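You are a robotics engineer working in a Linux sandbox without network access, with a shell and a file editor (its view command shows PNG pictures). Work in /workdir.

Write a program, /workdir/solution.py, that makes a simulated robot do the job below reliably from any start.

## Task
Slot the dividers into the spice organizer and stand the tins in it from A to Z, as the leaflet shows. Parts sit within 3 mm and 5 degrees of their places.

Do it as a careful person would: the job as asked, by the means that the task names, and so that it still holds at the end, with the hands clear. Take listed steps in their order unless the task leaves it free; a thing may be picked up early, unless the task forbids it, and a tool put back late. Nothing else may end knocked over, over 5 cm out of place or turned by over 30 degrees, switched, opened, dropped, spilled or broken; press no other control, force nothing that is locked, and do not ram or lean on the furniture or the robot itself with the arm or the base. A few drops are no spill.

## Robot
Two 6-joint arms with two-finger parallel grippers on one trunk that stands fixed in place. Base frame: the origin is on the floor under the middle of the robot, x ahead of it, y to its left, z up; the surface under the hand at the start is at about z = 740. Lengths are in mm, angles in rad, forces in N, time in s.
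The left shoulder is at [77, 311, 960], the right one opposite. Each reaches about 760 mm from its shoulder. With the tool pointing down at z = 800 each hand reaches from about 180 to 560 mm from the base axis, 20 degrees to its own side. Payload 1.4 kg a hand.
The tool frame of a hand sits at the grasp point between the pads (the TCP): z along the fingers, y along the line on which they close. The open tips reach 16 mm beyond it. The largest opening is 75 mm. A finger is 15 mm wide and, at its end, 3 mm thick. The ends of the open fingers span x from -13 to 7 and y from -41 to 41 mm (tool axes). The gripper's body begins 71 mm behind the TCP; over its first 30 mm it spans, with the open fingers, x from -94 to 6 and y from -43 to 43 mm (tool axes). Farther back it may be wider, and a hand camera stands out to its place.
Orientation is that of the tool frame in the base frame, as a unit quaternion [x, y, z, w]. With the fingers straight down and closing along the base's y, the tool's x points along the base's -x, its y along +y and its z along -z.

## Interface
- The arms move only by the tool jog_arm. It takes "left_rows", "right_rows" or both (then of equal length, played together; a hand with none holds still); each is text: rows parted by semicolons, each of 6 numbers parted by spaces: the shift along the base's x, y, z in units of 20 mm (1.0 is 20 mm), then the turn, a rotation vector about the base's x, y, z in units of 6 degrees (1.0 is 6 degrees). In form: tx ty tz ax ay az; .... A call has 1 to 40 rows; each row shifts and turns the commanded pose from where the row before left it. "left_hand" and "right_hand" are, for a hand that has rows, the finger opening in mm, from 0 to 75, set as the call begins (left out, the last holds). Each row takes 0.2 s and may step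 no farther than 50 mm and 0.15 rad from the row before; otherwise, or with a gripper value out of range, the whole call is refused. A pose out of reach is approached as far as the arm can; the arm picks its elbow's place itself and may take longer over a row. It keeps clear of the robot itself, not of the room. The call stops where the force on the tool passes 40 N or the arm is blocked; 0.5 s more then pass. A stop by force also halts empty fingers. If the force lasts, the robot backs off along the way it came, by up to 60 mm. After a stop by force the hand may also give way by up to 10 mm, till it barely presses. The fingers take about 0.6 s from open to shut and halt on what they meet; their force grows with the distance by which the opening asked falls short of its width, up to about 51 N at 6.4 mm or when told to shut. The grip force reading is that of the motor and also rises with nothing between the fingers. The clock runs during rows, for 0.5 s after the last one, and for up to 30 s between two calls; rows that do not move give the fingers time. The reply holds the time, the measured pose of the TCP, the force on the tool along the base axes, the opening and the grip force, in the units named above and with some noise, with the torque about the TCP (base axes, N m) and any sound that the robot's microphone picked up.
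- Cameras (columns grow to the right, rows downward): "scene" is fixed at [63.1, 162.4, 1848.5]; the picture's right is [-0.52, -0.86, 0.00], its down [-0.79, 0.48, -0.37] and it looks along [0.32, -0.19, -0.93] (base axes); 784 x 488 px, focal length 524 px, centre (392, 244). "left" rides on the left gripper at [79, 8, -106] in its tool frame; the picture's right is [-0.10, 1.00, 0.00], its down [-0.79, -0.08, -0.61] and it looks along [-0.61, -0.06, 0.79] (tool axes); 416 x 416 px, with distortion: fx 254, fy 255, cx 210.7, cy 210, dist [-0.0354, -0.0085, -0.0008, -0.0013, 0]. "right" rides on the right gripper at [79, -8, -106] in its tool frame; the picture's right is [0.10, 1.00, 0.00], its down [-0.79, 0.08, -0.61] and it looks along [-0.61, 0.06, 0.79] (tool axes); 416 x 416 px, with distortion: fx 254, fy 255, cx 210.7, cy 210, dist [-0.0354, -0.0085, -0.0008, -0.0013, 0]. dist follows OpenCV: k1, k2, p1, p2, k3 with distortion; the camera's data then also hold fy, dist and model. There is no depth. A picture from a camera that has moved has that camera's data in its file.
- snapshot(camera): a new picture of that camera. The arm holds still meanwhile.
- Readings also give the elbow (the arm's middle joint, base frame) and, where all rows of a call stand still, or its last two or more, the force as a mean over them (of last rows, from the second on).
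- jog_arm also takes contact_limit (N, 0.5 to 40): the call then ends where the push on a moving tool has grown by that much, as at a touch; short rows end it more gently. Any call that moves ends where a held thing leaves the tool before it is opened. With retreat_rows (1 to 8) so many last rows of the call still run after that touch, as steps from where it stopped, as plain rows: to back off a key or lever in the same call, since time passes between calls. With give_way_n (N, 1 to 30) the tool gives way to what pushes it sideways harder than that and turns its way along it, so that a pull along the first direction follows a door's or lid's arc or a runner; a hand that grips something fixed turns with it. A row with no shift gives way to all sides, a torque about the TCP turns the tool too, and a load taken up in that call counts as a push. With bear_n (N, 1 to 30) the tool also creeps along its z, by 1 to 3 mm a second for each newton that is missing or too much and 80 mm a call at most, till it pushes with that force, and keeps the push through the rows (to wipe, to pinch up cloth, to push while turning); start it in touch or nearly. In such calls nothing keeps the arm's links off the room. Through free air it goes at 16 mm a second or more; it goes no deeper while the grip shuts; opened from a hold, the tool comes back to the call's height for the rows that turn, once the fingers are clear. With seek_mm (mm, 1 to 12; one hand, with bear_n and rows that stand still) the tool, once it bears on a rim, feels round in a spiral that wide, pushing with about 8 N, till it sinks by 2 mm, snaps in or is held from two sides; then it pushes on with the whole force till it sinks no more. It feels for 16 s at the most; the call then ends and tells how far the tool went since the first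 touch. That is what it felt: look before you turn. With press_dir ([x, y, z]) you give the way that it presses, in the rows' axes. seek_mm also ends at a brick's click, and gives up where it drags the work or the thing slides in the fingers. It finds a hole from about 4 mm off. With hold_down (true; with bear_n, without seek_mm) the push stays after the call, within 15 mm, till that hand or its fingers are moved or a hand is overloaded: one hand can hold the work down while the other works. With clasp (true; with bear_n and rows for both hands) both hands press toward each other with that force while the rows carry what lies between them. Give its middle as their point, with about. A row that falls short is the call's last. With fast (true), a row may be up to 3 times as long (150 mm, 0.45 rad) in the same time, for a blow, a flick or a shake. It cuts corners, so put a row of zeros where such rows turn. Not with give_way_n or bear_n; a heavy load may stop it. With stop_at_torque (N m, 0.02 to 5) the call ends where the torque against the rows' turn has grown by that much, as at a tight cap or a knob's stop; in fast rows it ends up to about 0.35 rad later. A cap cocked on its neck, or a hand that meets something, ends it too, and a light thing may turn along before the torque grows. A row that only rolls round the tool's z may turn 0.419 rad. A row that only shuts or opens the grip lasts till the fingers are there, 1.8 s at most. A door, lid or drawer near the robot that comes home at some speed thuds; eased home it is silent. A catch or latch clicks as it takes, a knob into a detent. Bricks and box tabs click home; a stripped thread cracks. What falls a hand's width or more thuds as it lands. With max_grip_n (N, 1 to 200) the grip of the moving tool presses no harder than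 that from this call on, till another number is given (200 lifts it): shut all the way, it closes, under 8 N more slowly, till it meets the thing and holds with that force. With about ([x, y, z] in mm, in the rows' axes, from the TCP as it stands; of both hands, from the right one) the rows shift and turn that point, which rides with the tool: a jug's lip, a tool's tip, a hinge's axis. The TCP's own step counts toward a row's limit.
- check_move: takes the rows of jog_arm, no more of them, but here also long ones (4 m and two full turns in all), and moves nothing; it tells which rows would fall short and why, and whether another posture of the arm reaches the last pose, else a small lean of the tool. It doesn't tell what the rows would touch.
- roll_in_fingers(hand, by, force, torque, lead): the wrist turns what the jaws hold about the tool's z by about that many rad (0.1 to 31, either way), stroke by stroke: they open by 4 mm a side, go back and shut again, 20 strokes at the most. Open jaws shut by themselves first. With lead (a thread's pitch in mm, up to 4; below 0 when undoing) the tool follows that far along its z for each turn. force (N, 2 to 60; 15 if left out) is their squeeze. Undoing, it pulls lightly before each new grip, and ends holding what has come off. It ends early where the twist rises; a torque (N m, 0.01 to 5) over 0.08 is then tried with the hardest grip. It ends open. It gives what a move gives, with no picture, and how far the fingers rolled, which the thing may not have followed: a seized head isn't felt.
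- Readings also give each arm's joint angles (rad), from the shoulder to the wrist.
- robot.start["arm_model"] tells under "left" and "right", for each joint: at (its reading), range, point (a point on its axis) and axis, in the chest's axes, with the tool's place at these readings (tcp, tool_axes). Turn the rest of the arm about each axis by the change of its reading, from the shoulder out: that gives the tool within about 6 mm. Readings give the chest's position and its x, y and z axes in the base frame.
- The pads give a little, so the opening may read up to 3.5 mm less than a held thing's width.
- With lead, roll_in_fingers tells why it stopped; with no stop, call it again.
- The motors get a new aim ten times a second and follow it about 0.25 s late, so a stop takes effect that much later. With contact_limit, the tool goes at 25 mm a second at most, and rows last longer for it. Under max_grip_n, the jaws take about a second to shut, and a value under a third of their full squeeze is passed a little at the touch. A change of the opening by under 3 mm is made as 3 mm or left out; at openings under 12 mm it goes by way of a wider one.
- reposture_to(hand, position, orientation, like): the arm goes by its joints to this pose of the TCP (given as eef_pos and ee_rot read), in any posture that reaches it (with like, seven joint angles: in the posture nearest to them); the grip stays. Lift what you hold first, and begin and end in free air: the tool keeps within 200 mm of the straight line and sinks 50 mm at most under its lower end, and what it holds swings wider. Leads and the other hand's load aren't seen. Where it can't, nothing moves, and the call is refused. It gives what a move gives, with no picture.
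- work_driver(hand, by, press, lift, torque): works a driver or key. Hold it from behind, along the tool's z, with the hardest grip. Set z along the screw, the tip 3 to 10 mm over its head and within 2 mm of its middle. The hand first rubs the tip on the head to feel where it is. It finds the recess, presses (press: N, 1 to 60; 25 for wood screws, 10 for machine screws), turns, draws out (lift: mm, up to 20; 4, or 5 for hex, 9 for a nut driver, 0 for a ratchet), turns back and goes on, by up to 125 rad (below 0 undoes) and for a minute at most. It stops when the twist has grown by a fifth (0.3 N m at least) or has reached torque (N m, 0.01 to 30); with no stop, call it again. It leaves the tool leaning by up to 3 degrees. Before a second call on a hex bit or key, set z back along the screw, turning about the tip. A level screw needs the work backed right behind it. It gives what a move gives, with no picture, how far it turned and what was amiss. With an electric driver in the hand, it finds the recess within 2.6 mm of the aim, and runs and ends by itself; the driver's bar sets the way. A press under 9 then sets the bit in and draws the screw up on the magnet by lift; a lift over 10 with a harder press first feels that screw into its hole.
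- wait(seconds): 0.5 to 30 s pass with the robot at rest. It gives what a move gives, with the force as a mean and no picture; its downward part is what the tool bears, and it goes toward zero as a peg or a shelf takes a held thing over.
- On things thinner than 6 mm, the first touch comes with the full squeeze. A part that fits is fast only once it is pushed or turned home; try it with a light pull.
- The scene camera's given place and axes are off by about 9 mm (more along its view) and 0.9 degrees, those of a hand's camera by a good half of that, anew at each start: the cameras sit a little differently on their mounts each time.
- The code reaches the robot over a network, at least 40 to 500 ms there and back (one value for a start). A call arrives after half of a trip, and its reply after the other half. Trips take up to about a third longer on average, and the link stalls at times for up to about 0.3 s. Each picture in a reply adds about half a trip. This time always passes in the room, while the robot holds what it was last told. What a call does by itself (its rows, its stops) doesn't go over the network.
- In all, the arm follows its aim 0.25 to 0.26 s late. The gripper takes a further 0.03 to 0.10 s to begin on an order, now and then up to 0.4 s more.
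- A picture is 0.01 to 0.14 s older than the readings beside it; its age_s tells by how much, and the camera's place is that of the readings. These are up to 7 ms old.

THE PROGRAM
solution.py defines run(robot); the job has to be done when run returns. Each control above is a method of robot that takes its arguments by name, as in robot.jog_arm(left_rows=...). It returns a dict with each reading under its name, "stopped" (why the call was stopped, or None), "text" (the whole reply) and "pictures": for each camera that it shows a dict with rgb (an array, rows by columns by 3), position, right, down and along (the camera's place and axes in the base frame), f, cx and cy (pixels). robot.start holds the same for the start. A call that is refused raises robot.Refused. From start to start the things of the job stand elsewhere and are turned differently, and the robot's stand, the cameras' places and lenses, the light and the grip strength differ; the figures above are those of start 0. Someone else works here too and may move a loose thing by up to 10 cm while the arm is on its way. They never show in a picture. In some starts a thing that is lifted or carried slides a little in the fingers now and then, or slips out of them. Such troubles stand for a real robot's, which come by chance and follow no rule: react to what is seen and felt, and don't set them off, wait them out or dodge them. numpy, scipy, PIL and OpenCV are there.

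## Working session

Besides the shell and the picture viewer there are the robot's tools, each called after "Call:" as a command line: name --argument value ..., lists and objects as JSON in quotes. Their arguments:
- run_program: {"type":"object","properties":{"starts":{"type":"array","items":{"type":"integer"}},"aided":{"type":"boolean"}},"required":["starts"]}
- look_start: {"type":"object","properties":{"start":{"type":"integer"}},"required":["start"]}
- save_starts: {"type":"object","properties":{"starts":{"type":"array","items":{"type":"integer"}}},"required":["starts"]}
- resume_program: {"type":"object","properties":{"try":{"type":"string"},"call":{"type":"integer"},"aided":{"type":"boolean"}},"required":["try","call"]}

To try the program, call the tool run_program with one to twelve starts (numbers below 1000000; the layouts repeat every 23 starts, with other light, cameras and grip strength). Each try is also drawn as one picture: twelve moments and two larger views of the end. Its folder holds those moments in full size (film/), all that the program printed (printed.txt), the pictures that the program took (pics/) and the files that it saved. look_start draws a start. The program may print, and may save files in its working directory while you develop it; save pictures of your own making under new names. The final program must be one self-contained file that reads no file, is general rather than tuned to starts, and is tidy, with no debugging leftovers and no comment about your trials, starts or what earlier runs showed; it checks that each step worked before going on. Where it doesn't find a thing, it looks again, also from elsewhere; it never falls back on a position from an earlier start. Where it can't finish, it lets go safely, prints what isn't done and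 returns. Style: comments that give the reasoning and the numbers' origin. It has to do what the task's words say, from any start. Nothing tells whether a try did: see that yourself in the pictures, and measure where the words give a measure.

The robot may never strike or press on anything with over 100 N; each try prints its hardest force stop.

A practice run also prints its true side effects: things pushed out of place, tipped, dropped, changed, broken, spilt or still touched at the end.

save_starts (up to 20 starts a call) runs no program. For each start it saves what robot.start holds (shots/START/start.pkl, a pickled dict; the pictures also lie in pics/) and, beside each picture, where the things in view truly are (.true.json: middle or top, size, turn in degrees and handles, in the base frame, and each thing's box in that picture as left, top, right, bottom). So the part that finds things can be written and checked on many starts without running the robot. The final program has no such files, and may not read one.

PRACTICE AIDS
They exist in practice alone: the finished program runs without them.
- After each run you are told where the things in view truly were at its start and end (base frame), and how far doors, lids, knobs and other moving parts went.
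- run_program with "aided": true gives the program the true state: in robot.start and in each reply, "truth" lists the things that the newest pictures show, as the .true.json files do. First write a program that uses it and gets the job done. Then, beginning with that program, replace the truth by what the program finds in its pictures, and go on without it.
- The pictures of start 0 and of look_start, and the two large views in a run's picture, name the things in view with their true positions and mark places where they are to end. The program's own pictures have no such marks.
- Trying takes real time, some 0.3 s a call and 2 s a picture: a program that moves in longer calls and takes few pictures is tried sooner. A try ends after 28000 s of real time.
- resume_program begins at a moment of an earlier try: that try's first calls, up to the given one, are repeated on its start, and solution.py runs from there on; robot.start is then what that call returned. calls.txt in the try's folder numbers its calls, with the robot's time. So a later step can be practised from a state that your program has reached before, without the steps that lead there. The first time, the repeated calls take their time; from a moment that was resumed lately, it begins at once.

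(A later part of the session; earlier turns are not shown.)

```bash
cd /workdir; cat m/a_head.py m/b_geom.py m/e_toppled.py
```

```text
"""Assemble the spice organizer: five short dividers, the long one, then twelve tins from A to Z.

The joint readings are several degrees off, so each arm first calibrates itself on the organizer.
After that every grasp and every placing is aimed from a close picture of the hand's own camera.
Lengths are in mm. Poses are 4 x 4 matrices; "world" is the robot's base frame.
"""
from contextlib import suppress
from copy import copy
from dataclasses import dataclass, field
from itertools import product

import cv2
import numpy as np
from scipy.ndimage import gaussian_filter1d, maximum_filter
from scipy.optimize import linear_sum_assignment
from scipy.spatial.transform import Rotation

DEG = np.pi / 180

# ---------------------------------------------------------------- the kit, as measured in pictures

TABLE_Z = 740.0                  # from the task; the calibration refines it
TRAY_FLOOR = 4.0                 # things on a tray stand this much higher

# The organizer's frame lies on the table: x along its length, the name plate on the -y wall.
BOX_HALF = np.array([171.8, 61.8])
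BOX_RIM, BOX_FLOOR, BOX_FEET = 49.0, 8.8, 1.9
BOX_WALL, GROOVE_DEPTH, GROOVE_HALF = 5.0, 4.3, 2.8
SLOT_DEPTH = BOX_RIM - BOX_FLOOR
CELL = 55.0                      # spacing of the grooves and of the cells
GROOVES = CELL * np.arange(-2, 3)

# A divider's frame lies at the middle of its lower edge, x along it.
SHORT_HALF, LONG_HALF, DIVIDER_HEIGHT, DIVIDER_HALF = 56.5, 166.5, 40.0, 2.5
NOTCH_HALF = 3.2

# A tin's frame lies at the middle of its foot.
TIN_RADIUS, TIN_HEIGHT = 20.0, 70.0

CRUISE_Z = TABLE_Z + BOX_FLOOR + TIN_HEIGHT + 20     # whatever travels stays above this height


# ---------------------------------------------------------------- poses and the arm's kinematics

def pose(x=0.0, y=0.0, z=0.0):
    """A pure shift; arrays give a stack of poses."""
    x, y, z = np.broadcast_arrays(x, y, z)
    result = np.tile(np.eye(4), x.shape + (1, 1))
    result[..., :3, 3] = np.stack([x, y, z], -1)
    return result


def turn(axis, angle):
    """A turn about the axis "x", "y" or "z"; an array of angles gives a stack of poses."""
    i, j = {"x": (1, 2), "y": (2, 0), "z": (0, 1)}[axis]
    result = np.tile(np.eye(4), np.shape(angle) + (1, 1))
    result[..., i, i] = result[..., j, j] = np.cos(angle)
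    result[..., j, i] = np.sin(angle)
    result[..., i, j] = -np.sin(angle)
    return result


def frame(rotation, position):
    result = np.eye(4)
    result[:3, :3], result[:3, 3] = rotation, position
    return result


def inverse(a):
    return frame(a[:3, :3].T, -a[:3, :3].T @ a[:3, 3])


def apply(a, points):
    """Points carried by a pose, or by each pose of a stack."""
    points = np.asarray(points, float)
    shift = a[..., :3, 3] if a.ndim == 2 else a[..., None, :3, 3]
    return points @ np.swapaxes(a[..., :3, :3], -1, -2) + shift


def from_twist(twist):
    """The pose of a twist: a shift followed by a rotation vector."""
    return frame(Rotation.from_rotvec(twist[3:]).as_matrix(), twist[:3])


def to_twist(a):
    return np.r_[a[:3, 3], Rotation.from_matrix(a[:3, :3]).as_rotvec()]


def adjoint(a):
    """The matrix that rewrites a small twist from the frame a into its parent frame."""
    result = np.zeros((6, 6))
    result[:3, :3] = result[3:, 3:] = a[:3, :3]
    result[:3, 3:] = np.cross(a[:3, 3], a[:3, :3].T).T
    return result


def heading_of(a):
    return np.arctan2(a[1, 0], a[0, 0])


def lies(a):
    """Whether it is toppled or leans on something."""
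    return a[2, 2] < np.cos(12 * DEG)


def levelled(a):
    """The same place and heading, standing quite upright; what lies is left as it is."""
    return a if lies(a) else pose(*a[:3, 3]) @ turn("z", heading_of(a))


def wrapped(angle, period=2 * np.pi):
    return (angle + period / 2) % period - period / 2


FINGERS_DOWN = np.diag([-1.0, 1.0, -1.0, 1.0])


def hand_pose(position, yaw, lean):
    """A tool pose whose fingers point down and lean towards yaw; the camera trails behind."""
    return pose(*np.moveaxis(np.asarray(position, float), -1, 0)) @ turn("z", yaw) @ turn("y", -lean) @ FINGERS_DOWN


def yaw_of(tool):
    return np.arctan2(-tool[0, 1], tool[1, 1])


def lean_of(tool):
    return np.arccos(np.clip(-tool[2, 2], -1, 1))


# Link lengths and joint ranges as robot.start["arm_model"] gives them, with the joints counted from
# an upright upper arm, a level forearm and fingers straight down.
SIDE = {"left": 1, "right": -1}
SHOULDER_OFFSET, UPPER_ARM, FOREARM, WRIST = 20.0, 264.0, (245.0, 60.0), 74.0
WRIST_TO_TOOL = pose(-44.0, 0.0, -166.3) @ FINGERS_DOWN
STRAIGHT_ELBOW = -np.arctan2(*FOREARM)
JOINT_AXES = "zyyyxz"
JOINT_LOW = np.array([-2.5, -1.536, -1.25, -3.107, -1.535, -2.059])     # the elbow stays a little bent
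JOINT_HIGH = np.array([2.5, 2.059, 1.483, -0.035, 1.535, 2.059])


def shoulder(hand):
    return np.array([60.0, 300.0 * SIDE[hand], 960.0])


def joint_frames(hand, joints):
    """The frame of each of the six joints."""
    links = (shoulder(hand), (SHOULDER_OFFSET, 0, 0), (0, 0, UPPER_ARM), (FOREARM[0], 0, FOREARM[1]),
             (0, 0, -WRIST), (0, 0, 0))
    frames, current = [], np.eye(4)
    for link, axis, angle in zip(links, JOINT_AXES, np.moveaxis(joints, -1, 0)):
        current = current @ pose(*link) @ turn(axis, angle)
        frames.append(current)
    return frames


def forward(hand, joints):
    return joint_frames(hand, joints)[-1] @ WRIST_TO_TOOL


def joints_for(hand, tool):
    """Joint angles for a tool pose or a stack of them; where it is too far, the arm points at it."""
    wrist = tool @ inverse(WRIST_TO_TOOL)
    x, y, z = np.moveaxis(wrist[..., :3, 3] - shoulder(hand), -1, 0)
    swing = np.arctan2(y, x)
    rest = turn("z", -swing) @ wrist
    pitch = np.arctan2(rest[..., 0, 2], rest[..., 2, 2])
    out = np.hypot(x, y) + WRIST * np.sin(pitch) - SHOULDER_OFFSET
    up = z + WRIST * np.cos(pitch)
    forearm = np.hypot(*FOREARM)
    cosine = (out ** 2 + up ** 2 - UPPER_ARM ** 2 - forearm ** 2) / (2 * UPPER_ARM * forearm)
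    bend = np.arccos(np.clip(cosine, -1, 1))
    lift = np.arctan2(out, up) - np.arctan2(forearm * np.sin(bend), UPPER_ARM + forearm * np.cos(bend))
    elbow = bend + STRAIGHT_ELBOW
    return np.stack([swing, lift, elbow, pitch - lift - elbow, -np.arcsin(np.clip(rest[..., 1, 2], -1, 1)),
                     np.arctan2(rest[..., 1, 0], rest[..., 1, 1])], -1)


def joint_room(joints):
    """How far (rad) the joint nearest to its limit is from it; negative if out of range."""
    return np.minimum(joints - JOINT_LOW, JOINT_HIGH - joints).min(-1)


def gravity_torques(frames):
    """The weight's torque (N m) on each joint, from rough masses (kg) and centres of the links."""
    links = ((1, 1.2, (0, 0, 132)), (2, 1.0, (120, 0, 55)), (3, 0.45, (0, 0, -55)), (4, 0.35, (0, 0, -10)),
             (5, 0.7, (-5, 0, -80)))
    torques = np.zeros(6)
    for joint, (at, axis) in enumerate(zip(frames, JOINT_AXES)):
        arm = sum(mass * (apply(frames[link], centre) - at[:3, 3]) for link, mass, centre in links if link >= joint)
        direction = at[:3, "xyz".index(axis)]
        torques[joint] = 9.81e-3 * (arm[0] * direction[1] - arm[1] * direction[0])
    return torques


# ---------------------------------------------------------------- finding what has fallen

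def depth_of(picture, solids):
    """For each pixel, how far off the nearest of these solids is. They count as square-cornered."""
    height, width = picture.covered.shape
    rays = picture.rays(np.stack(np.meshgrid(np.arange(1.0, width, 3), np.arange(1.0, height, 3)), -1))
    depth = np.full(rays.shape[:2], 1e4)
    for solid in solids:
        eye, ways = apply(inverse(solid.pose), picture.camera[:3, 3]), rays @ solid.pose[:3, :3] + 1e-9
        sides = (np.array([(*-solid.half, 0), (*solid.half, solid.height)])[:, None, None] - eye) / ways
        enter, leave = sides.min(0).max(-1), sides.max(0).min(-1)
        depth = np.minimum(depth, np.where((enter > 0) & (enter < leave), enter, 1e4))
    return cv2.resize(np.float32(depth * np.linalg.norm(rays, axis=-1)), (width, height), interpolation=cv2.INTER_NEAREST)


def marks_of(shape):
    """Points that have a part's colour, points on its outline, and the way outward at those, from its middle.

    Those of a tin hold for an eye on its +x side and above its middle; its label is left out.
    """
    if shape is TIN_SHAPE:
        near, far, sides = np.array([-60, -20, 20, 60]) * DEG, np.array([130, 180, 230]) * DEG, np.array([-86, 86]) * DEG
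        inside = ring(TIN_RADIUS, np.c_[[-29, -23, 23, 29]], 0.8 * near).reshape(-1, 3)
        outline = [(ring(19.5, z, sides), ring(1, 0, sides)) for z in (-27, -9, 9, 27)]
        outline += [(ring(19, 34 * up, at), ring(0.8, 0.8 * up, at)) for up, at in ((-1, near), (1, near), (1, far))]
    else:
        half, edge = shape.half[0], DIVIDER_HEIGHT / 2
        along, ends = np.linspace(10 - half, half - 10, 8 if shape is LONG_SHAPE else 4), (-13, 0, 13)
        inside = np.array(list(product(along, [0], (-12, 12))))
        outline = [([(x, 0, side * edge)], [(0, 0, side)]) for x, side in product(along, (1, -1))]
        outline += [([(side * half, 0, z)], [(side, 0, 0)]) for z, side in product(ends, (1, -1))]
    return inside, *(np.vstack(rows) for rows in zip(*outline))


class Evidence:
    """What one picture says for or against a lost part's having any pose."""

    def __init__(self, picture, bench, part):
        self.picture, self.shape, self.marks = picture, part.shape, marks_of(part.shape)
        known = [other for other in bench.parts if other.lost or other is part]
        depth = depth_of(picture, bench.solids(but=known))
        if part.shape is TIN_SHAPE:
            # Light from the room makes a tin's side a little warmer than its lid.
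            misfit = hue_misfit(colour_ratios(cv2.GaussianBlur(picture.rgb, (0, 0), 1)) - [0.02, 0.03])
            self.colour = np.float32((1 + misfit[..., list(SPICES).index(part.name.split()[0])] / 20) ** -3)
            self.shade = np.log(picture.rgb + 15) / 0.35
        else:
            self.colour = cv2.GaussianBlur(np.float32(DividerShape.likeness(picture.rgb)), (0, 0), 0.8)
            self.shade = 1.2 * self.colour[..., None]
            alike = [other.solid(2) for other in bench.parts if other not in known and other.shape is not TIN_SHAPE]
            depth[depth_of(picture, alike) < 1e4] = 0            # before another divider it would not stand out
        self.depth = np.pad((depth * (picture.covered == 0))[1:-1, 1:-1], 1)

    def at(self, image, middles, points):
        """The image's values at these points of the part for each pose of its middle, and which points are in view."""
        points = apply(middles, points)
        pixels = np.nan_to_num(self.picture.pixels_of(points)) + 0.5
        column, row = np.moveaxis(np.clip(pixels, 0, np.array(self.depth.shape[::-1]) - 1).astype(int), -1, 0)
        return image[row, column], np.linalg.norm(points - self.picture.camera[:3, 3], axis=-1) < self.depth[row, column] + 8

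    def rate(self, middles, slack):
        """For each pose: the sum of the colour's match and its count, then the same for the contrast across the outline."""
        inside, outline, outward = self.marks
        eye = (self.picture.camera[:3, 3] - middles[:, None, :3, 3]) @ middles[:, :3, :3]
        if self.shape is TIN_SHAPE:
            middles = middles @ turn("z", np.arctan2(eye[:, 0, 1], eye[:, 0, 0])) @ turn("x", np.pi * (eye[:, 0, 2] < 0))
        else:                    # where an edge's own face is in view, the outline runs along the far face
            outline = outline + np.sign(((outline - eye) * outward).sum(-1, keepdims=True) * eye) * [0, DIVIDER_HALF, 0]
        colour, shown = self.at(self.colour, middles, inside)
        (inner, seen), (outer, free) = (self.at(self.shade, middles, outline + way * slack * outward) for way in (-1, 1))
        seen &= free | (self.shape is TIN_SHAPE)
        contrast = np.minimum(np.linalg.norm(inner - outer, axis=-1), 1)
        return np.array([(colour * shown).mean(1), shown.mean(1), (contrast * seen).mean(1), seen.mean(1)])

    def draws(self, random, count):
        """Poses of the part's middle where the picture has its colour. Most lie flat, and many of those on the table."""
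        chances = np.float64(cv2.GaussianBlur(self.colour * (self.depth > 0), (0, 0), 6)) ** 2 + 1e-9
        rows, columns = np.unravel_index(random.choice(chances.size, count, p=chances.ravel() / chances.sum()), chances.shape)
        kind = random.random(count)
        turns = (turn("z", random.uniform(0, 2 * np.pi, count))
                 @ turn("y", (kind > 0.35) * random.normal(0, 14 / self.shape.half[0], count))
                 @ turn("x", np.where(kind > 0.6, random.uniform(0, np.pi, count), np.pi / 2)))
        height = np.abs(turns[:, 2, :3]) @ [*self.shape.half, self.shape.height / 2]
        height += TABLE_Z + TRAY_FLOOR / 2 + (kind > 0.35) * random.uniform(-5, 60, count)
        return pose(*self.picture.on_level(np.c_[columns, rows] * 1.0, height[:, None]).T) @ turns


def rating(evidence, middles, slack):
    """From 0 to 1, how well each pose agrees with all pictures. What is out of view counts as a poor match."""
    colour, shown, contrast, seen = np.hstack([sum(one.rate(some, slack) for one in evidence)
                                               for some in np.array_split(middles, len(middles) // 5000 + 1)])
    unseen = 0.15 * len(evidence)
    possible = on_table(middles[:, :3, 3]) & (middles[:, 2, 3] > TABLE_Z - 6)
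    return possible * colour / (0.85 * shown + unseen) * contrast / (0.85 * seen + unseen)


def box_shape(bench, but=None):
    """The organizer with what sits in it."""
    contents = []
    for part in bench.parts:
        if part.home is not None and part is not but:
            square = pose(*part.home[:3, 3]) if part.shape is TIN_SHAPE else part.home
            corners = apply(square, corners_of((*-part.shape.half, 0), (*part.shape.half, part.shape.height)))
            contents.append((corners.min(0), corners.max(0)))
    return BoxShape(contents)


def outside_box(shape, bench, part, place):
    """The part's shape less what the organizer and its contents hide, if the part has this pose."""
    return Partly(shape, box_shape(bench, but=part).blocks, inverse(bench.box) @ place)


def middle_of(shape, place):
    return apply(place, (0, 0, shape.height / 2))


def lying_spread(shape, place, doubt):
    """The spread of a fallen part's pose: it may be shifted, turned about its middle, and tilted a little."""
    turned = doubt * 45 / max(shape.half[0], shape.height / 2)
    return adjoint(inverse(place) @ pose(*middle_of(shape, place))) @ spread_of((doubt, doubt, 2), np.array([0.4, 0.4, 1]) * turned)


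def fallen_poses(pictures, bench, part):
    """The likeliest poses of a part, whichever way it lies, each with a score. Either end may be its top.

    Many random poses are rated, and the best of them are shaken less and less to find better ones beside them.
    """
    evidence, random = [Evidence(picture, bench, part) for picture in pictures], np.random.default_rng(0)
    width, length = part.shape.height / 2, max(part.shape.height / 2, part.shape.half[0])
    middles = np.vstack([one.draws(random, 30000 // len(evidence)) for one in evidence])
    middles = middles[np.argsort(-rating(evidence, middles, 5))[:300]]
    for keep, slack in ((150, 5), (80, 4), (50, 3.5), (30, 3), (30, 2.5), (30, 2), (30, 1.5), (5, 1.5)):
        count = 6000 // len(middles)
        x, y, z, roll, pitch, yaw = random.normal(size=(6, count, len(middles))) * np.linspace(0, 1.3 * slack, count)[:, None]
        shaken = middles @ pose(x, y, z) @ turn("x", roll / width) @ turn("y", pitch / length) @ turn("z", yaw / length)
        scores = rating(evidence, shaken.reshape(-1, 4, 4), slack).reshape(count, -1)
        order = np.argsort(-scores.max(0))
        middles, scores = shaken[scores.argmax(0)[order], order], scores.max(0)[order]
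        # A few near copies of a good pose help to improve it; more would crowd out its rivals.
        kept = np.tril(apart(middles[:, None], middles) < 20, -1).sum(1) < keep / 5
        middles, scores = middles[kept][:keep], scores[kept][:keep]
    # Wood grain and print can fake colour and contrast, but not edges that run all along the outline.
    found, shape = [], DISTANT_TIN if part.shape is TIN_SHAPE else part.shape
    for place, score in zip(middles @ pose(z=-width), scores):
        fits = [locate(picture, place, outside_box(shape, bench, part, place), lying_spread(shape, place, 1.5), False)[1]
                for picture in pictures]
        found.append((place, score * sum(fit.share * fit.support for fit in fits) / (sum(fit.support for fit in fits) + 5)))
    return sorted(found, key=lambda option: -option[1])


def seam_at(picture, place):
    """How clearly a thin line runs round the tin where its lid would end: 0.1 or more if it does, else below 0.05."""
    toward = np.arctan2(*apply(inverse(place), picture.camera[:3, 3])[1::-1])
    heights = NearTinShape.RINGS[0][0] + np.arange(-4.5, 4.6, 0.5)[:, None]
    colours = picture.sample(picture.pixels_of(apply(place, ring(TIN_RADIUS, heights, toward + np.linspace(-0.9, 0.9, 19)))))
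    below, above = colours[4:-4] - colours[:-8], colours[4:-4] - colours[8:]
    thin = np.linalg.norm((below * above > 0) * np.minimum(np.abs(below), np.abs(above)), axis=2)
    return np.percentile((thin / (colours[4:-4].mean(2) + 15)).max(0), 30)


def notch_at(picture, shape, place):
    """How clearly there are gaps in the wood where a divider's notches would be, from 0 to 1."""
    points = [[(notch + aside, 0, z) for aside in np.arange(-4, 4.1)] for notch in shape.notches for z in shape.notch_heights]
    pixels = picture.pixels_of(apply(place, points))
    return np.mean(((1 - shape.likeness(picture.sample(pixels))) * picture.shows(pixels)).max(1))


def right_way_up(pictures, shape, place):
    """The pose or the one with its other end on top, whichever has the tin's seam or the divider's notches."""
    places = place, place @ pose(z=shape.height) @ turn("x", np.pi)
    signs = [sum(seam_at(picture, place) if shape is TIN_SHAPE else notch_at(picture, shape, place) for picture in pictures)
             for place in places]
    say('  signs', np.round(signs, 2))
    return places[np.argmax(signs)]
```

```bash
cd /workdir; cat m/f_plan.py m/g_motion.py
```

```text
# ---------------------------------------------------------------- what stands where, and room for the hand

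@dataclass(eq=False)
class Part:
    name: str
    shape: object
    pose: np.ndarray = None      # where it was last seen or put
    lost: bool = True            # whether it has to be looked for
    home: np.ndarray = None      # its place in the organizer's frame, once it sits there
    done: bool = False           # whether it was seen to sit there as it should
    inspected: bool = False      # whether its place there was last measured from several sides
    tried: list = field(default_factory=list)        # the tool poses in which it was to be taken or placed

    def solid(self, margin=0.0):
        return Solid(self.pose, self.shape.half + margin, self.shape.height + margin, self.shape.rounding)


@dataclass
class Solid:
    """An upright block with rounded corners; the pose is that of the middle of its foot."""
    pose: np.ndarray
    half: np.ndarray
    height: float
    rounding: float = 0.0

    def distance(self, points):
        local = apply(inverse(self.pose), points)
        x, y = np.moveaxis(np.abs(local[..., :2]) - self.half + self.rounding, -1, 0)
        aside = np.hypot(np.maximum(x, 0), np.maximum(y, 0)) + np.minimum(np.maximum(x, y), 0) - self.rounding
        above = local[..., 2] - self.height
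        return np.hypot(np.maximum(aside, 0), np.maximum(above, 0)) + np.minimum(np.maximum(aside, above), 0)


# The deck on which the arms stand and both shoulders, as far as check_move keeps a finger away from them.
ROBOT = [Solid(pose(z=TABLE_Z), np.array([168.0, 442.0]), 122.0),
         *(Solid(pose(*shoulder(hand)[:2], TABLE_Z), np.full(2, 84.0), 290.0, 84.0) for hand in SIDE)]


@dataclass
class Bench:
    """All that is known to stand on the table."""
    box: np.ndarray = None
    leaflet: np.ndarray = None
    parts: list = field(default_factory=list)
    bare: tuple = None           # what plain_table found

    def move_box(self, place):
        self.box = pose(*place[:2, 3], TABLE_Z) @ turn("z", heading_of(place))
        for part in self.parts:
            if part.home is not None:
                part.pose = self.box @ part.home

    def solids(self, but=()):
        solids = [part.solid() for part in self.parts if part not in but and part.pose is not None]
        if self.box is not None:
            wall = (BOX_WALL + GROOVE_DEPTH) / 2
            for axis, side in product(np.eye(2), (1, -1)):
                solids.append(Solid(self.box @ pose(*side * axis * (BOX_HALF - wall)), np.where(axis, wall, BOX_HALF), BOX_RIM))
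        if self.leaflet is not None:         # with its stand behind it, and 8 mm to spare all round
            solids.append(Solid(self.leaflet @ LeafletShape.LEAN @ pose(30), np.array([38, LeafletShape.HALF + 8]),
                                LeafletShape.HEIGHT + 8))
        return solids + ROBOT


def hand_spheres(opening):
    """Spheres (x, y, z, radius) in the tool frame that outline fingers, body and camera, as the other hand sees them."""
    spheres = [(85, 8, -116, 14), (85, -8, -116, 14), (50, 0, -116, 12), (-44, 0, -140, 40), (-44, 0, -220, 45)]
    spheres += [(x, y, -85, 16) for x in (-80, -44, -8) for y in (-35, 0, 35)] + [(-80, y, -62, 6) for y in (-42, 42)]
    for z in np.arange(16, -57, -6):
        front = np.interp(-z, -FINGER_INNER[:, 2], FINGER_INNER[:, 0]) - max(0, -40 - z)
        thickness = np.interp(-z, -FINGER_OUTER[:3, 2], FINGER_OUTER[:3, 1])
        spheres += [(x, side * (opening / 2 + out), z, 0)
                    for x in np.linspace(front, 5.5, 4) for out in (0, thickness) for side in (1, -1)]
    return np.array(spheres, float)


def clearance(tools, spheres, solids, foot=np.inf):
    """For each pose of a stack, the smallest gap between the spheres and the solids or a tray's rim.

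    Far out the table may appear lower than it is; the foot of a thing that stands there tells by how much.
    """
    centres = apply(tools, spheres[:, :3])
    gaps = centres[..., 2] - min(TABLE_Z + TRAY_FLOOR, foot + 2)
    low, high = centres.reshape(-1, 3).min(0) - 80, centres.reshape(-1, 3).max(0) + 80
    for solid in solids:
        if np.linalg.norm(solid.pose[:2, 3] - np.clip(solid.pose[:3, 3], low, high)[:2]) < np.linalg.norm(solid.half):
            gaps = np.minimum(gaps, solid.distance(centres))
    return (gaps - spheres[:, 3]).min(-1)


LINK_RADIUS = 50.0
WRIST_MOTOR = 45.0               # the links go on by this much beyond the wrist
ARM_MARGIN = 15.0                # the robot keeps its arms apart by their readings, which are some way off


def links_of(hand, tool):
    """An endlessly tall block round the arm's links: they lie in the upright plane through shoulder and wrist."""
    span = (tool @ inverse(WRIST_TO_TOOL))[:2, 3] - shoulder(hand)[:2]
    length, radius = np.linalg.norm(span) + WRIST_MOTOR, LINK_RADIUS + ARM_MARGIN
    middle = pose(*shoulder(hand)[:2], TABLE_Z) @ turn("z", np.arctan2(span[1], span[0])) @ pose(length / 2)
    return Solid(middle, np.array([length / 2 + radius, radius]), np.inf, radius)


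def arm_clearance(hand, tools, spheres, solids):
    """The same as clearance, and also between the arm's links and whatever is endlessly tall."""
    wrists = (tools @ inverse(WRIST_TO_TOOL))[..., None, :3, 3]
    inward = (shoulder(hand) - wrists) / np.linalg.norm(shoulder(hand) - wrists, axis=-1, keepdims=True)
    links = wrists + np.arange(-WRIST_MOTOR, 250, 40)[:, None] * inward
    gaps = [solid.distance(links).min(-1) - LINK_RADIUS for solid in solids if solid.height == np.inf]
    return np.min([clearance(tools, spheres, solids), *gaps], 0)


def posture_cost(arm, tools):
    """Low where the joints are far from their limits and the wrist is straight; endless out of reach.

    Near full stretch a little friction in the elbow reads as a great force, which stops the arm.
    """
    joints = arm.joints_for(tools)
    room, bend = joint_room(joints), joints[..., 2] - STRAIGHT_ELBOW
    cost = (3 * np.exp(-np.maximum(room, 0) / 0.12) + 6 * np.exp(-(bend / 0.4) ** 2)
            + 0.3 * joints[..., 4] ** 2 + 0.15 * joints[..., 5] ** 2)
    return np.where(room > 0.04, cost, np.inf)


def repeating(tools, tried):
    """A cost for poses like those tried before: what is done again is better done 25 degrees or 30 mm differently."""
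    return sum(5 * np.exp(-(((tools - tool) * [1.6, 1.6, 1.6, 1 / 30]) ** 2).sum((-1, -2))) for tool in tried)


def grip_costs(arm, place, yaws, grips, opening, solids, moves=(), tried=()):
    """For each grip on a thing at this place, the cost of the best of the yaws, and the place turned by that yaw.

    The arm has to reach the thing there, at cruising height, and after each of the moves in the thing's frame.
    All things stand on the table and the hand comes from above, so its lowest pose is the tightest.
    """
    places = place @ turn("z", yaws)
    tools = places[:, None] @ grips
    stops = [tools, pose(z=CRUISE_Z - TABLE_Z) @ tools] + [places[:, None] @ move @ grips for move in moves]
    costs = np.max([posture_cost(arm, stop) for stop in stops], 0)
    costs += repeating(tools, tried)
    fine = np.isfinite(costs)
    if fine.any():
        # The robot keeps the hand off itself by the readings, which put it somewhere else.
        spheres, read = hand_spheres(opening), forward(arm.hand, arm.joints_for(tools[fine]))
        gaps = np.minimum(clearance(tools[fine], spheres, solids, place[2, 3]), clearance(read, spheres, ROBOT, -np.inf) + 2)
        costs[fine] += np.where(gaps > 1, 5 * np.exp(-np.maximum(gaps, 0) / 5), np.inf)
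    return costs.min(0), places[costs.argmin(0)]


SIGHT = np.array([-np.sin(20 * DEG), 0, np.cos(20 * DEG)])      # the middle of the view that the gripper leaves free


def viewpoint(arm, point, distance, yaw, lean, solids, margin=20):
    """The free tool pose nearest to the one that shows the point from this distance, yaw and lean."""
    further, turned, leans = np.meshgrid(np.arange(0, 161, 20), np.arange(-90, 91, 10) * DEG, np.arange(0, 61, 7.5) * DEG)
    hands = hand_pose(np.zeros(3), yaw + turned, leans)
    aimed = arm.mount[:3, 3] + (distance + further)[..., None] * SIGHT
    tools = pose(*np.moveaxis(point - (hands[..., :3, :3] @ aimed[..., None])[..., 0], -1, 0)) @ hands
    costs = posture_cost(arm, tools) + (further / 50) ** 2 + (turned / (20 * DEG)) ** 2 + ((leans - lean) / (20 * DEG)) ** 2
    for best in np.argsort(costs, axis=None)[:np.isfinite(costs).sum()]:
        tool = tools.reshape(-1, 4, 4)[best]
        spheres = hand_spheres(75)
        lowest = (apply(tool, spheres[:, :3])[:, 2] - spheres[:, 3]).min()
        if lowest > CRUISE_Z and arm_clearance(arm.hand, tool, spheres, solids) > margin:
            return tool
    return None


# ---------------------------------------------------------------- moving an arm

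class Trouble(Exception):
    """A step did not go as planned; the caller looks again and decides what to do."""


class Missing(Trouble):
    """A search of the whole table has not found a part."""


class BoxMoved(Trouble):
    """The organizer is not where it was."""


def between(start, end, shift_step, turn_step=4 * DEG):
    """Poses on the straight way from start (left out) to end."""
    shift, rotation = end[:3, 3] - start[:3, 3], to_twist(inverse(start) @ end)[3:]
    count = int(max(1, np.ceil(np.linalg.norm(shift) / shift_step), np.ceil(np.linalg.norm(rotation) / turn_step)))
    return [pose(*shift * k) @ start @ from_twist(np.r_[0, 0, 0, rotation * k]) for k in np.linspace(0, 1, count + 1)[1:]]


class Arm(Calibration):
    """One arm. All poses are true ones; the calibration turns them into what the motors are told."""

    def __init__(self, robot, hand, bench):
        super().__init__(hand)
        self.robot, self.bench, self.reply = robot, bench, robot.start
        self.command = self.reading          # rows count from the last command, not from the reading
        self.part, self.held = None, None    # what the hand holds, and its pose in the tool frame
        self.other = None                    # the other arm

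    @property
    def reading(self):
        return frame(Rotation.from_quat(self.reply[self.hand + "_ee_rot"]).as_matrix(), self.reply[self.hand + "_eef_pos"])

    @property
    def tool(self):
        """Where the tool has got to."""
        return self.tool_at(joints_for(self.hand, self.reading))

    @property
    def aim(self):
        """Where the tool was last told to be."""
        return self.tool_at(joints_for(self.hand, self.command))

    @property
    def opening(self):
        return self.reply[self.hand + "_gripper_width"]

    @property
    def force(self):
        return np.array(self.reply[self.hand + "_force"])

    def look(self):
        """A new picture, in which what the hand holds is left out."""
        picture = Picture(self, self.robot.snapshot(camera=self.hand)["pictures"][self.hand], self.opening)
        if self.part is not None:
            picture.cover_part(self.part.shape, picture.tool @ self.held)
        return picture

    def play(self, path, rest=2, opening=None, touching=False, **options):
        """Go through a list of joint readings, then rest for some rows. Tells why it stopped early, if it did.

        In free air the next move counts from where the tool came to rest. While it is touching something
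        it counts from the command, so that the soft joints keep up their push.
        """
        commands = [self.command] + [forward(self.hand, joints) for joints in path]
        commands += commands[-1:] * rest
        if opening is not None:
            options[self.hand + "_hand"] = float(opening)
        for first in range(0, len(commands) - 1, 40):
            part = commands[first:first + 41]
            rows = [np.r_[(b[:3, 3] - a[:3, 3]) / 20, to_twist(b @ inverse(a))[3:] / (6 * DEG)]
                    for a, b in zip(part, part[1:])]
            text = "; ".join(" ".join(f"{value:.5f}" for value in row) for row in rows)
            self.reply = self.robot.jog_arm(**{self.hand + "_rows": text}, **options)
            stopped = self.reply["stopped"] or ("out of reach" in self.reply["text"] and "out of reach")
            if stopped:
                break
        self.command = commands[-1] if touching and not stopped else self.reading
        if self.part is not None and ("left the tool" in (stopped or "") or self.opening < self.part.shape.half[1] / 2.5):
            part, self.part = self.part, None
            place = self.tool @ self.held
            part.pose, part.lost = pose(*place[:2, 3], TABLE_Z) @ turn("z", heading_of(place)), True
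            raise Trouble(f"the {part.name} slipped out of the fingers")
        return stopped

    def reachable(self, tool):
        """The pose itself or, if it is a little too far, the nearest one that leaves 5 mm of reach to spare."""
        inward = shoulder(self.hand) - (tool @ inverse(WRIST_TO_TOOL))[:3, 3]
        options = pose(*np.outer(inward / np.linalg.norm(inward), np.arange(0, 25, 0.5))) @ tool
        joints = self.joints_for(options)
        return options[np.argmax((joint_room(joints) > 0.03) & (joints[:, 2] > STRAIGHT_ELBOW + 0.28))]

    def line(self, stops, step):
        return [self.joints_for(self.reachable(at)) for a, b in zip(stops, stops[1:]) for at in between(a, b, step)]

    def arc(self, start, goal):
        """The way on which all joints turn evenly, so that none leaves its range; it starts and ends softly."""
        start, end = self.joints_for(start), self.joints_for(goal)
        pace = 1.0 if self.part is None else 0.4     # a load is carried gently, so that it is not flung if it slips
        for count in range(1, 400):
            share = np.linspace(0, 1, count + 1)[:, None]
            path = start + (end - start) * (share - np.sin(2 * np.pi * share) / (3 * np.pi))
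            tools = forward(self.hand, path)
            steps = np.abs([to_twist(inverse(a) @ b) for a, b in zip(tools, tools[1:])])
            if (np.linalg.norm(steps.reshape(-1, 2, 3), axis=2) < pace * np.array([40, 0.14])).all():
                return list(path[1:])

    def slide(self, *goals, step=15.0, **options):
        """Go to each of the tool poses in a straight line."""
        return self.play(self.line([self.aim, *goals], step), **options)

    def settle(self, goal, step=8.0, tolerance=0.7):
        """Go to a pose in free air. Friction leaves the tool about 1 mm off, anew each time, so try till it is near."""
        for again in range(6):
            if self.slide(goal, step=step, rest=2) or apart(self.tool, goal) < tolerance * (1 + again / 6):
                break

    def grip(self, opening, **options):
        return self.play([], rest=5, opening=opening, **options)

    def spheres(self):
        """The outline of the hand and of what it holds."""
        spheres = hand_spheres(self.opening)
        if self.part is not None:
            (length, width), height = self.part.shape.half, self.part.shape.height
            points = list(product(np.linspace(-length, length, int(length / 12) + 2), (-width, width), (0, height)))
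            spheres = np.vstack([spheres, np.c_[apply(self.held, points), np.zeros(len(points))]])
        return spheres

    def obstacles(self):
        """What stands on the table, the other hand's load, and endlessly tall blocks round that hand and its arm."""
        tool, spheres, load = self.other.tool, hand_spheres(self.other.opening), self.other.part
        upright = pose(*tool[:2, 3], TABLE_Z) @ turn("z", yaw_of(tool))
        centres = apply(inverse(upright) @ tool, spheres[:, :3])[:, :2]
        low, high = (centres - spheres[:, 3:]).min(0), (centres + spheres[:, 3:]).max(0)
        hand = Solid(upright @ pose(*(low + high) / 2), (high - low) / 2 + ARM_MARGIN, np.inf, 30.0)
        solids = self.bench.solids(but=(self.part, load)) + [hand, links_of(self.other.hand, tool)]
        if load is not None:
            solids.append(Solid(tool @ self.other.held, load.shape.half + ARM_MARGIN, load.shape.height + ARM_MARGIN))
        return solids

    def raised(self, tool, extra=0.0):
        """The pose above this one in which hand and load pass over all tins."""
        spheres = self.spheres()
        lowest = (apply(tool, spheres[:, :3])[:, 2] - spheres[:, 3]).min()
        return self.reachable(pose(z=max(0, CRUISE_Z + extra - lowest)) @ tool)

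    def drawn_in(self, tool, radius):
        """The pose turned upright and drawn back towards the shoulder, short of the leaflet."""
        out = tool[:2, 3] - shoulder(self.hand)[:2]
        heading = np.arctan2(out[1], out[0])
        yaw = heading + np.clip(wrapped(yaw_of(tool) - heading), -1.2, 1.2)
        place = shoulder(self.hand)[:2] + out * min(1, radius / np.linalg.norm(out))
        return self.raised(hand_pose([*place, tool[2, 3]], yaw, 0.6 * lean_of(tool)), 25)

    def route(self, goal):
        """A way up, over and down to a tool pose, and its smallest gap: the first of a few that keeps well clear."""
        start, solids, best = self.aim, self.obstacles(), ([], -np.inf)
        for extra, radius in ((0, None), (25, None), (50, None), (0, 440), (0, 360), (0, 280), (0, 220)):
            stops = [self.raised(start, extra), self.raised(goal, extra)]
            if radius:
                stops[1:1] = self.drawn_in(start, radius), self.drawn_in(goal, radius)
            if joint_room(self.joints_for(np.array(stops[1:]))).min() < 0:
                continue
            over = [joints for a, b in zip(stops, stops[1:]) for joints in self.arc(a, b)]
            gap = arm_clearance(self.hand, np.array([self.tool_at(joints) for joints in over]), self.spheres(), solids).min()
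            if gap > best[1]:
                best = self.line([start, stops[0]], 20) + over + self.line([stops[-1], goal], 15), gap
            if gap > 14:
                break
        return best

    def travel(self, goal, make_way=True, **options):
        """Go to a tool pose through free air; the other arm makes way if need be."""
        path, gap = self.route(goal)
        if gap < 14 and make_way and self.other.part is None:
            self.other.park()
            path, gap = self.route(goal)
        if gap < 2:
            raise Trouble(f"there is no free way for the {self.hand} arm")
        stopped = self.play(path, rest=3, **options)
        if stopped and (stopped != "out of reach" or np.linalg.norm((self.tool - goal)[:3, 3]) > 8):
            reached = np.argmin(np.abs(path - joints_for(self.hand, self.reading)).max(1))
            self.play(self.arc(self.aim, self.tool_at(path[max(reached - 4, 0)])))       # back off the way it came
            raise Trouble(f"the {self.hand} arm was stopped on its way: {stopped}")

    def rise(self):
        """Go straight up until hand and load are above all tins."""
        self.slide(self.raised(self.aim), step=12)

    def polar(self, radius, inward, z, lean):
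        """A tool pose that faces away from the shoulder; inward is its heading towards the other arm, in degrees."""
        yaw = -SIDE[self.hand] * inward * DEG
        position = shoulder(self.hand) * [1, 1, 0] + [radius * np.cos(yaw), radius * np.sin(yaw), z]
        return hand_pose(position, yaw, lean * DEG)

    def park(self):
        """Wait at the robot's side, out of the other arm's way."""
        rest = self.polar(250, -45, 970, 0)
        if np.linalg.norm((self.tool - rest)[:3, 3]) > 30:
            self.travel(rest, make_way=False)

    def view(self, point, distance, aside, lean):
        """A picture of the point from about this distance, aside and lean (degrees); None if it is out of reach."""
        outward = np.arctan2(*(point - shoulder(self.hand))[1::-1])
        tool = viewpoint(self, point, distance, outward + aside * DEG, lean * DEG, self.bench.solids(but=[self.part]))
        if tool is None:
            return None
        self.travel(tool, opening=None if self.part else 75)
        return self.look()
```

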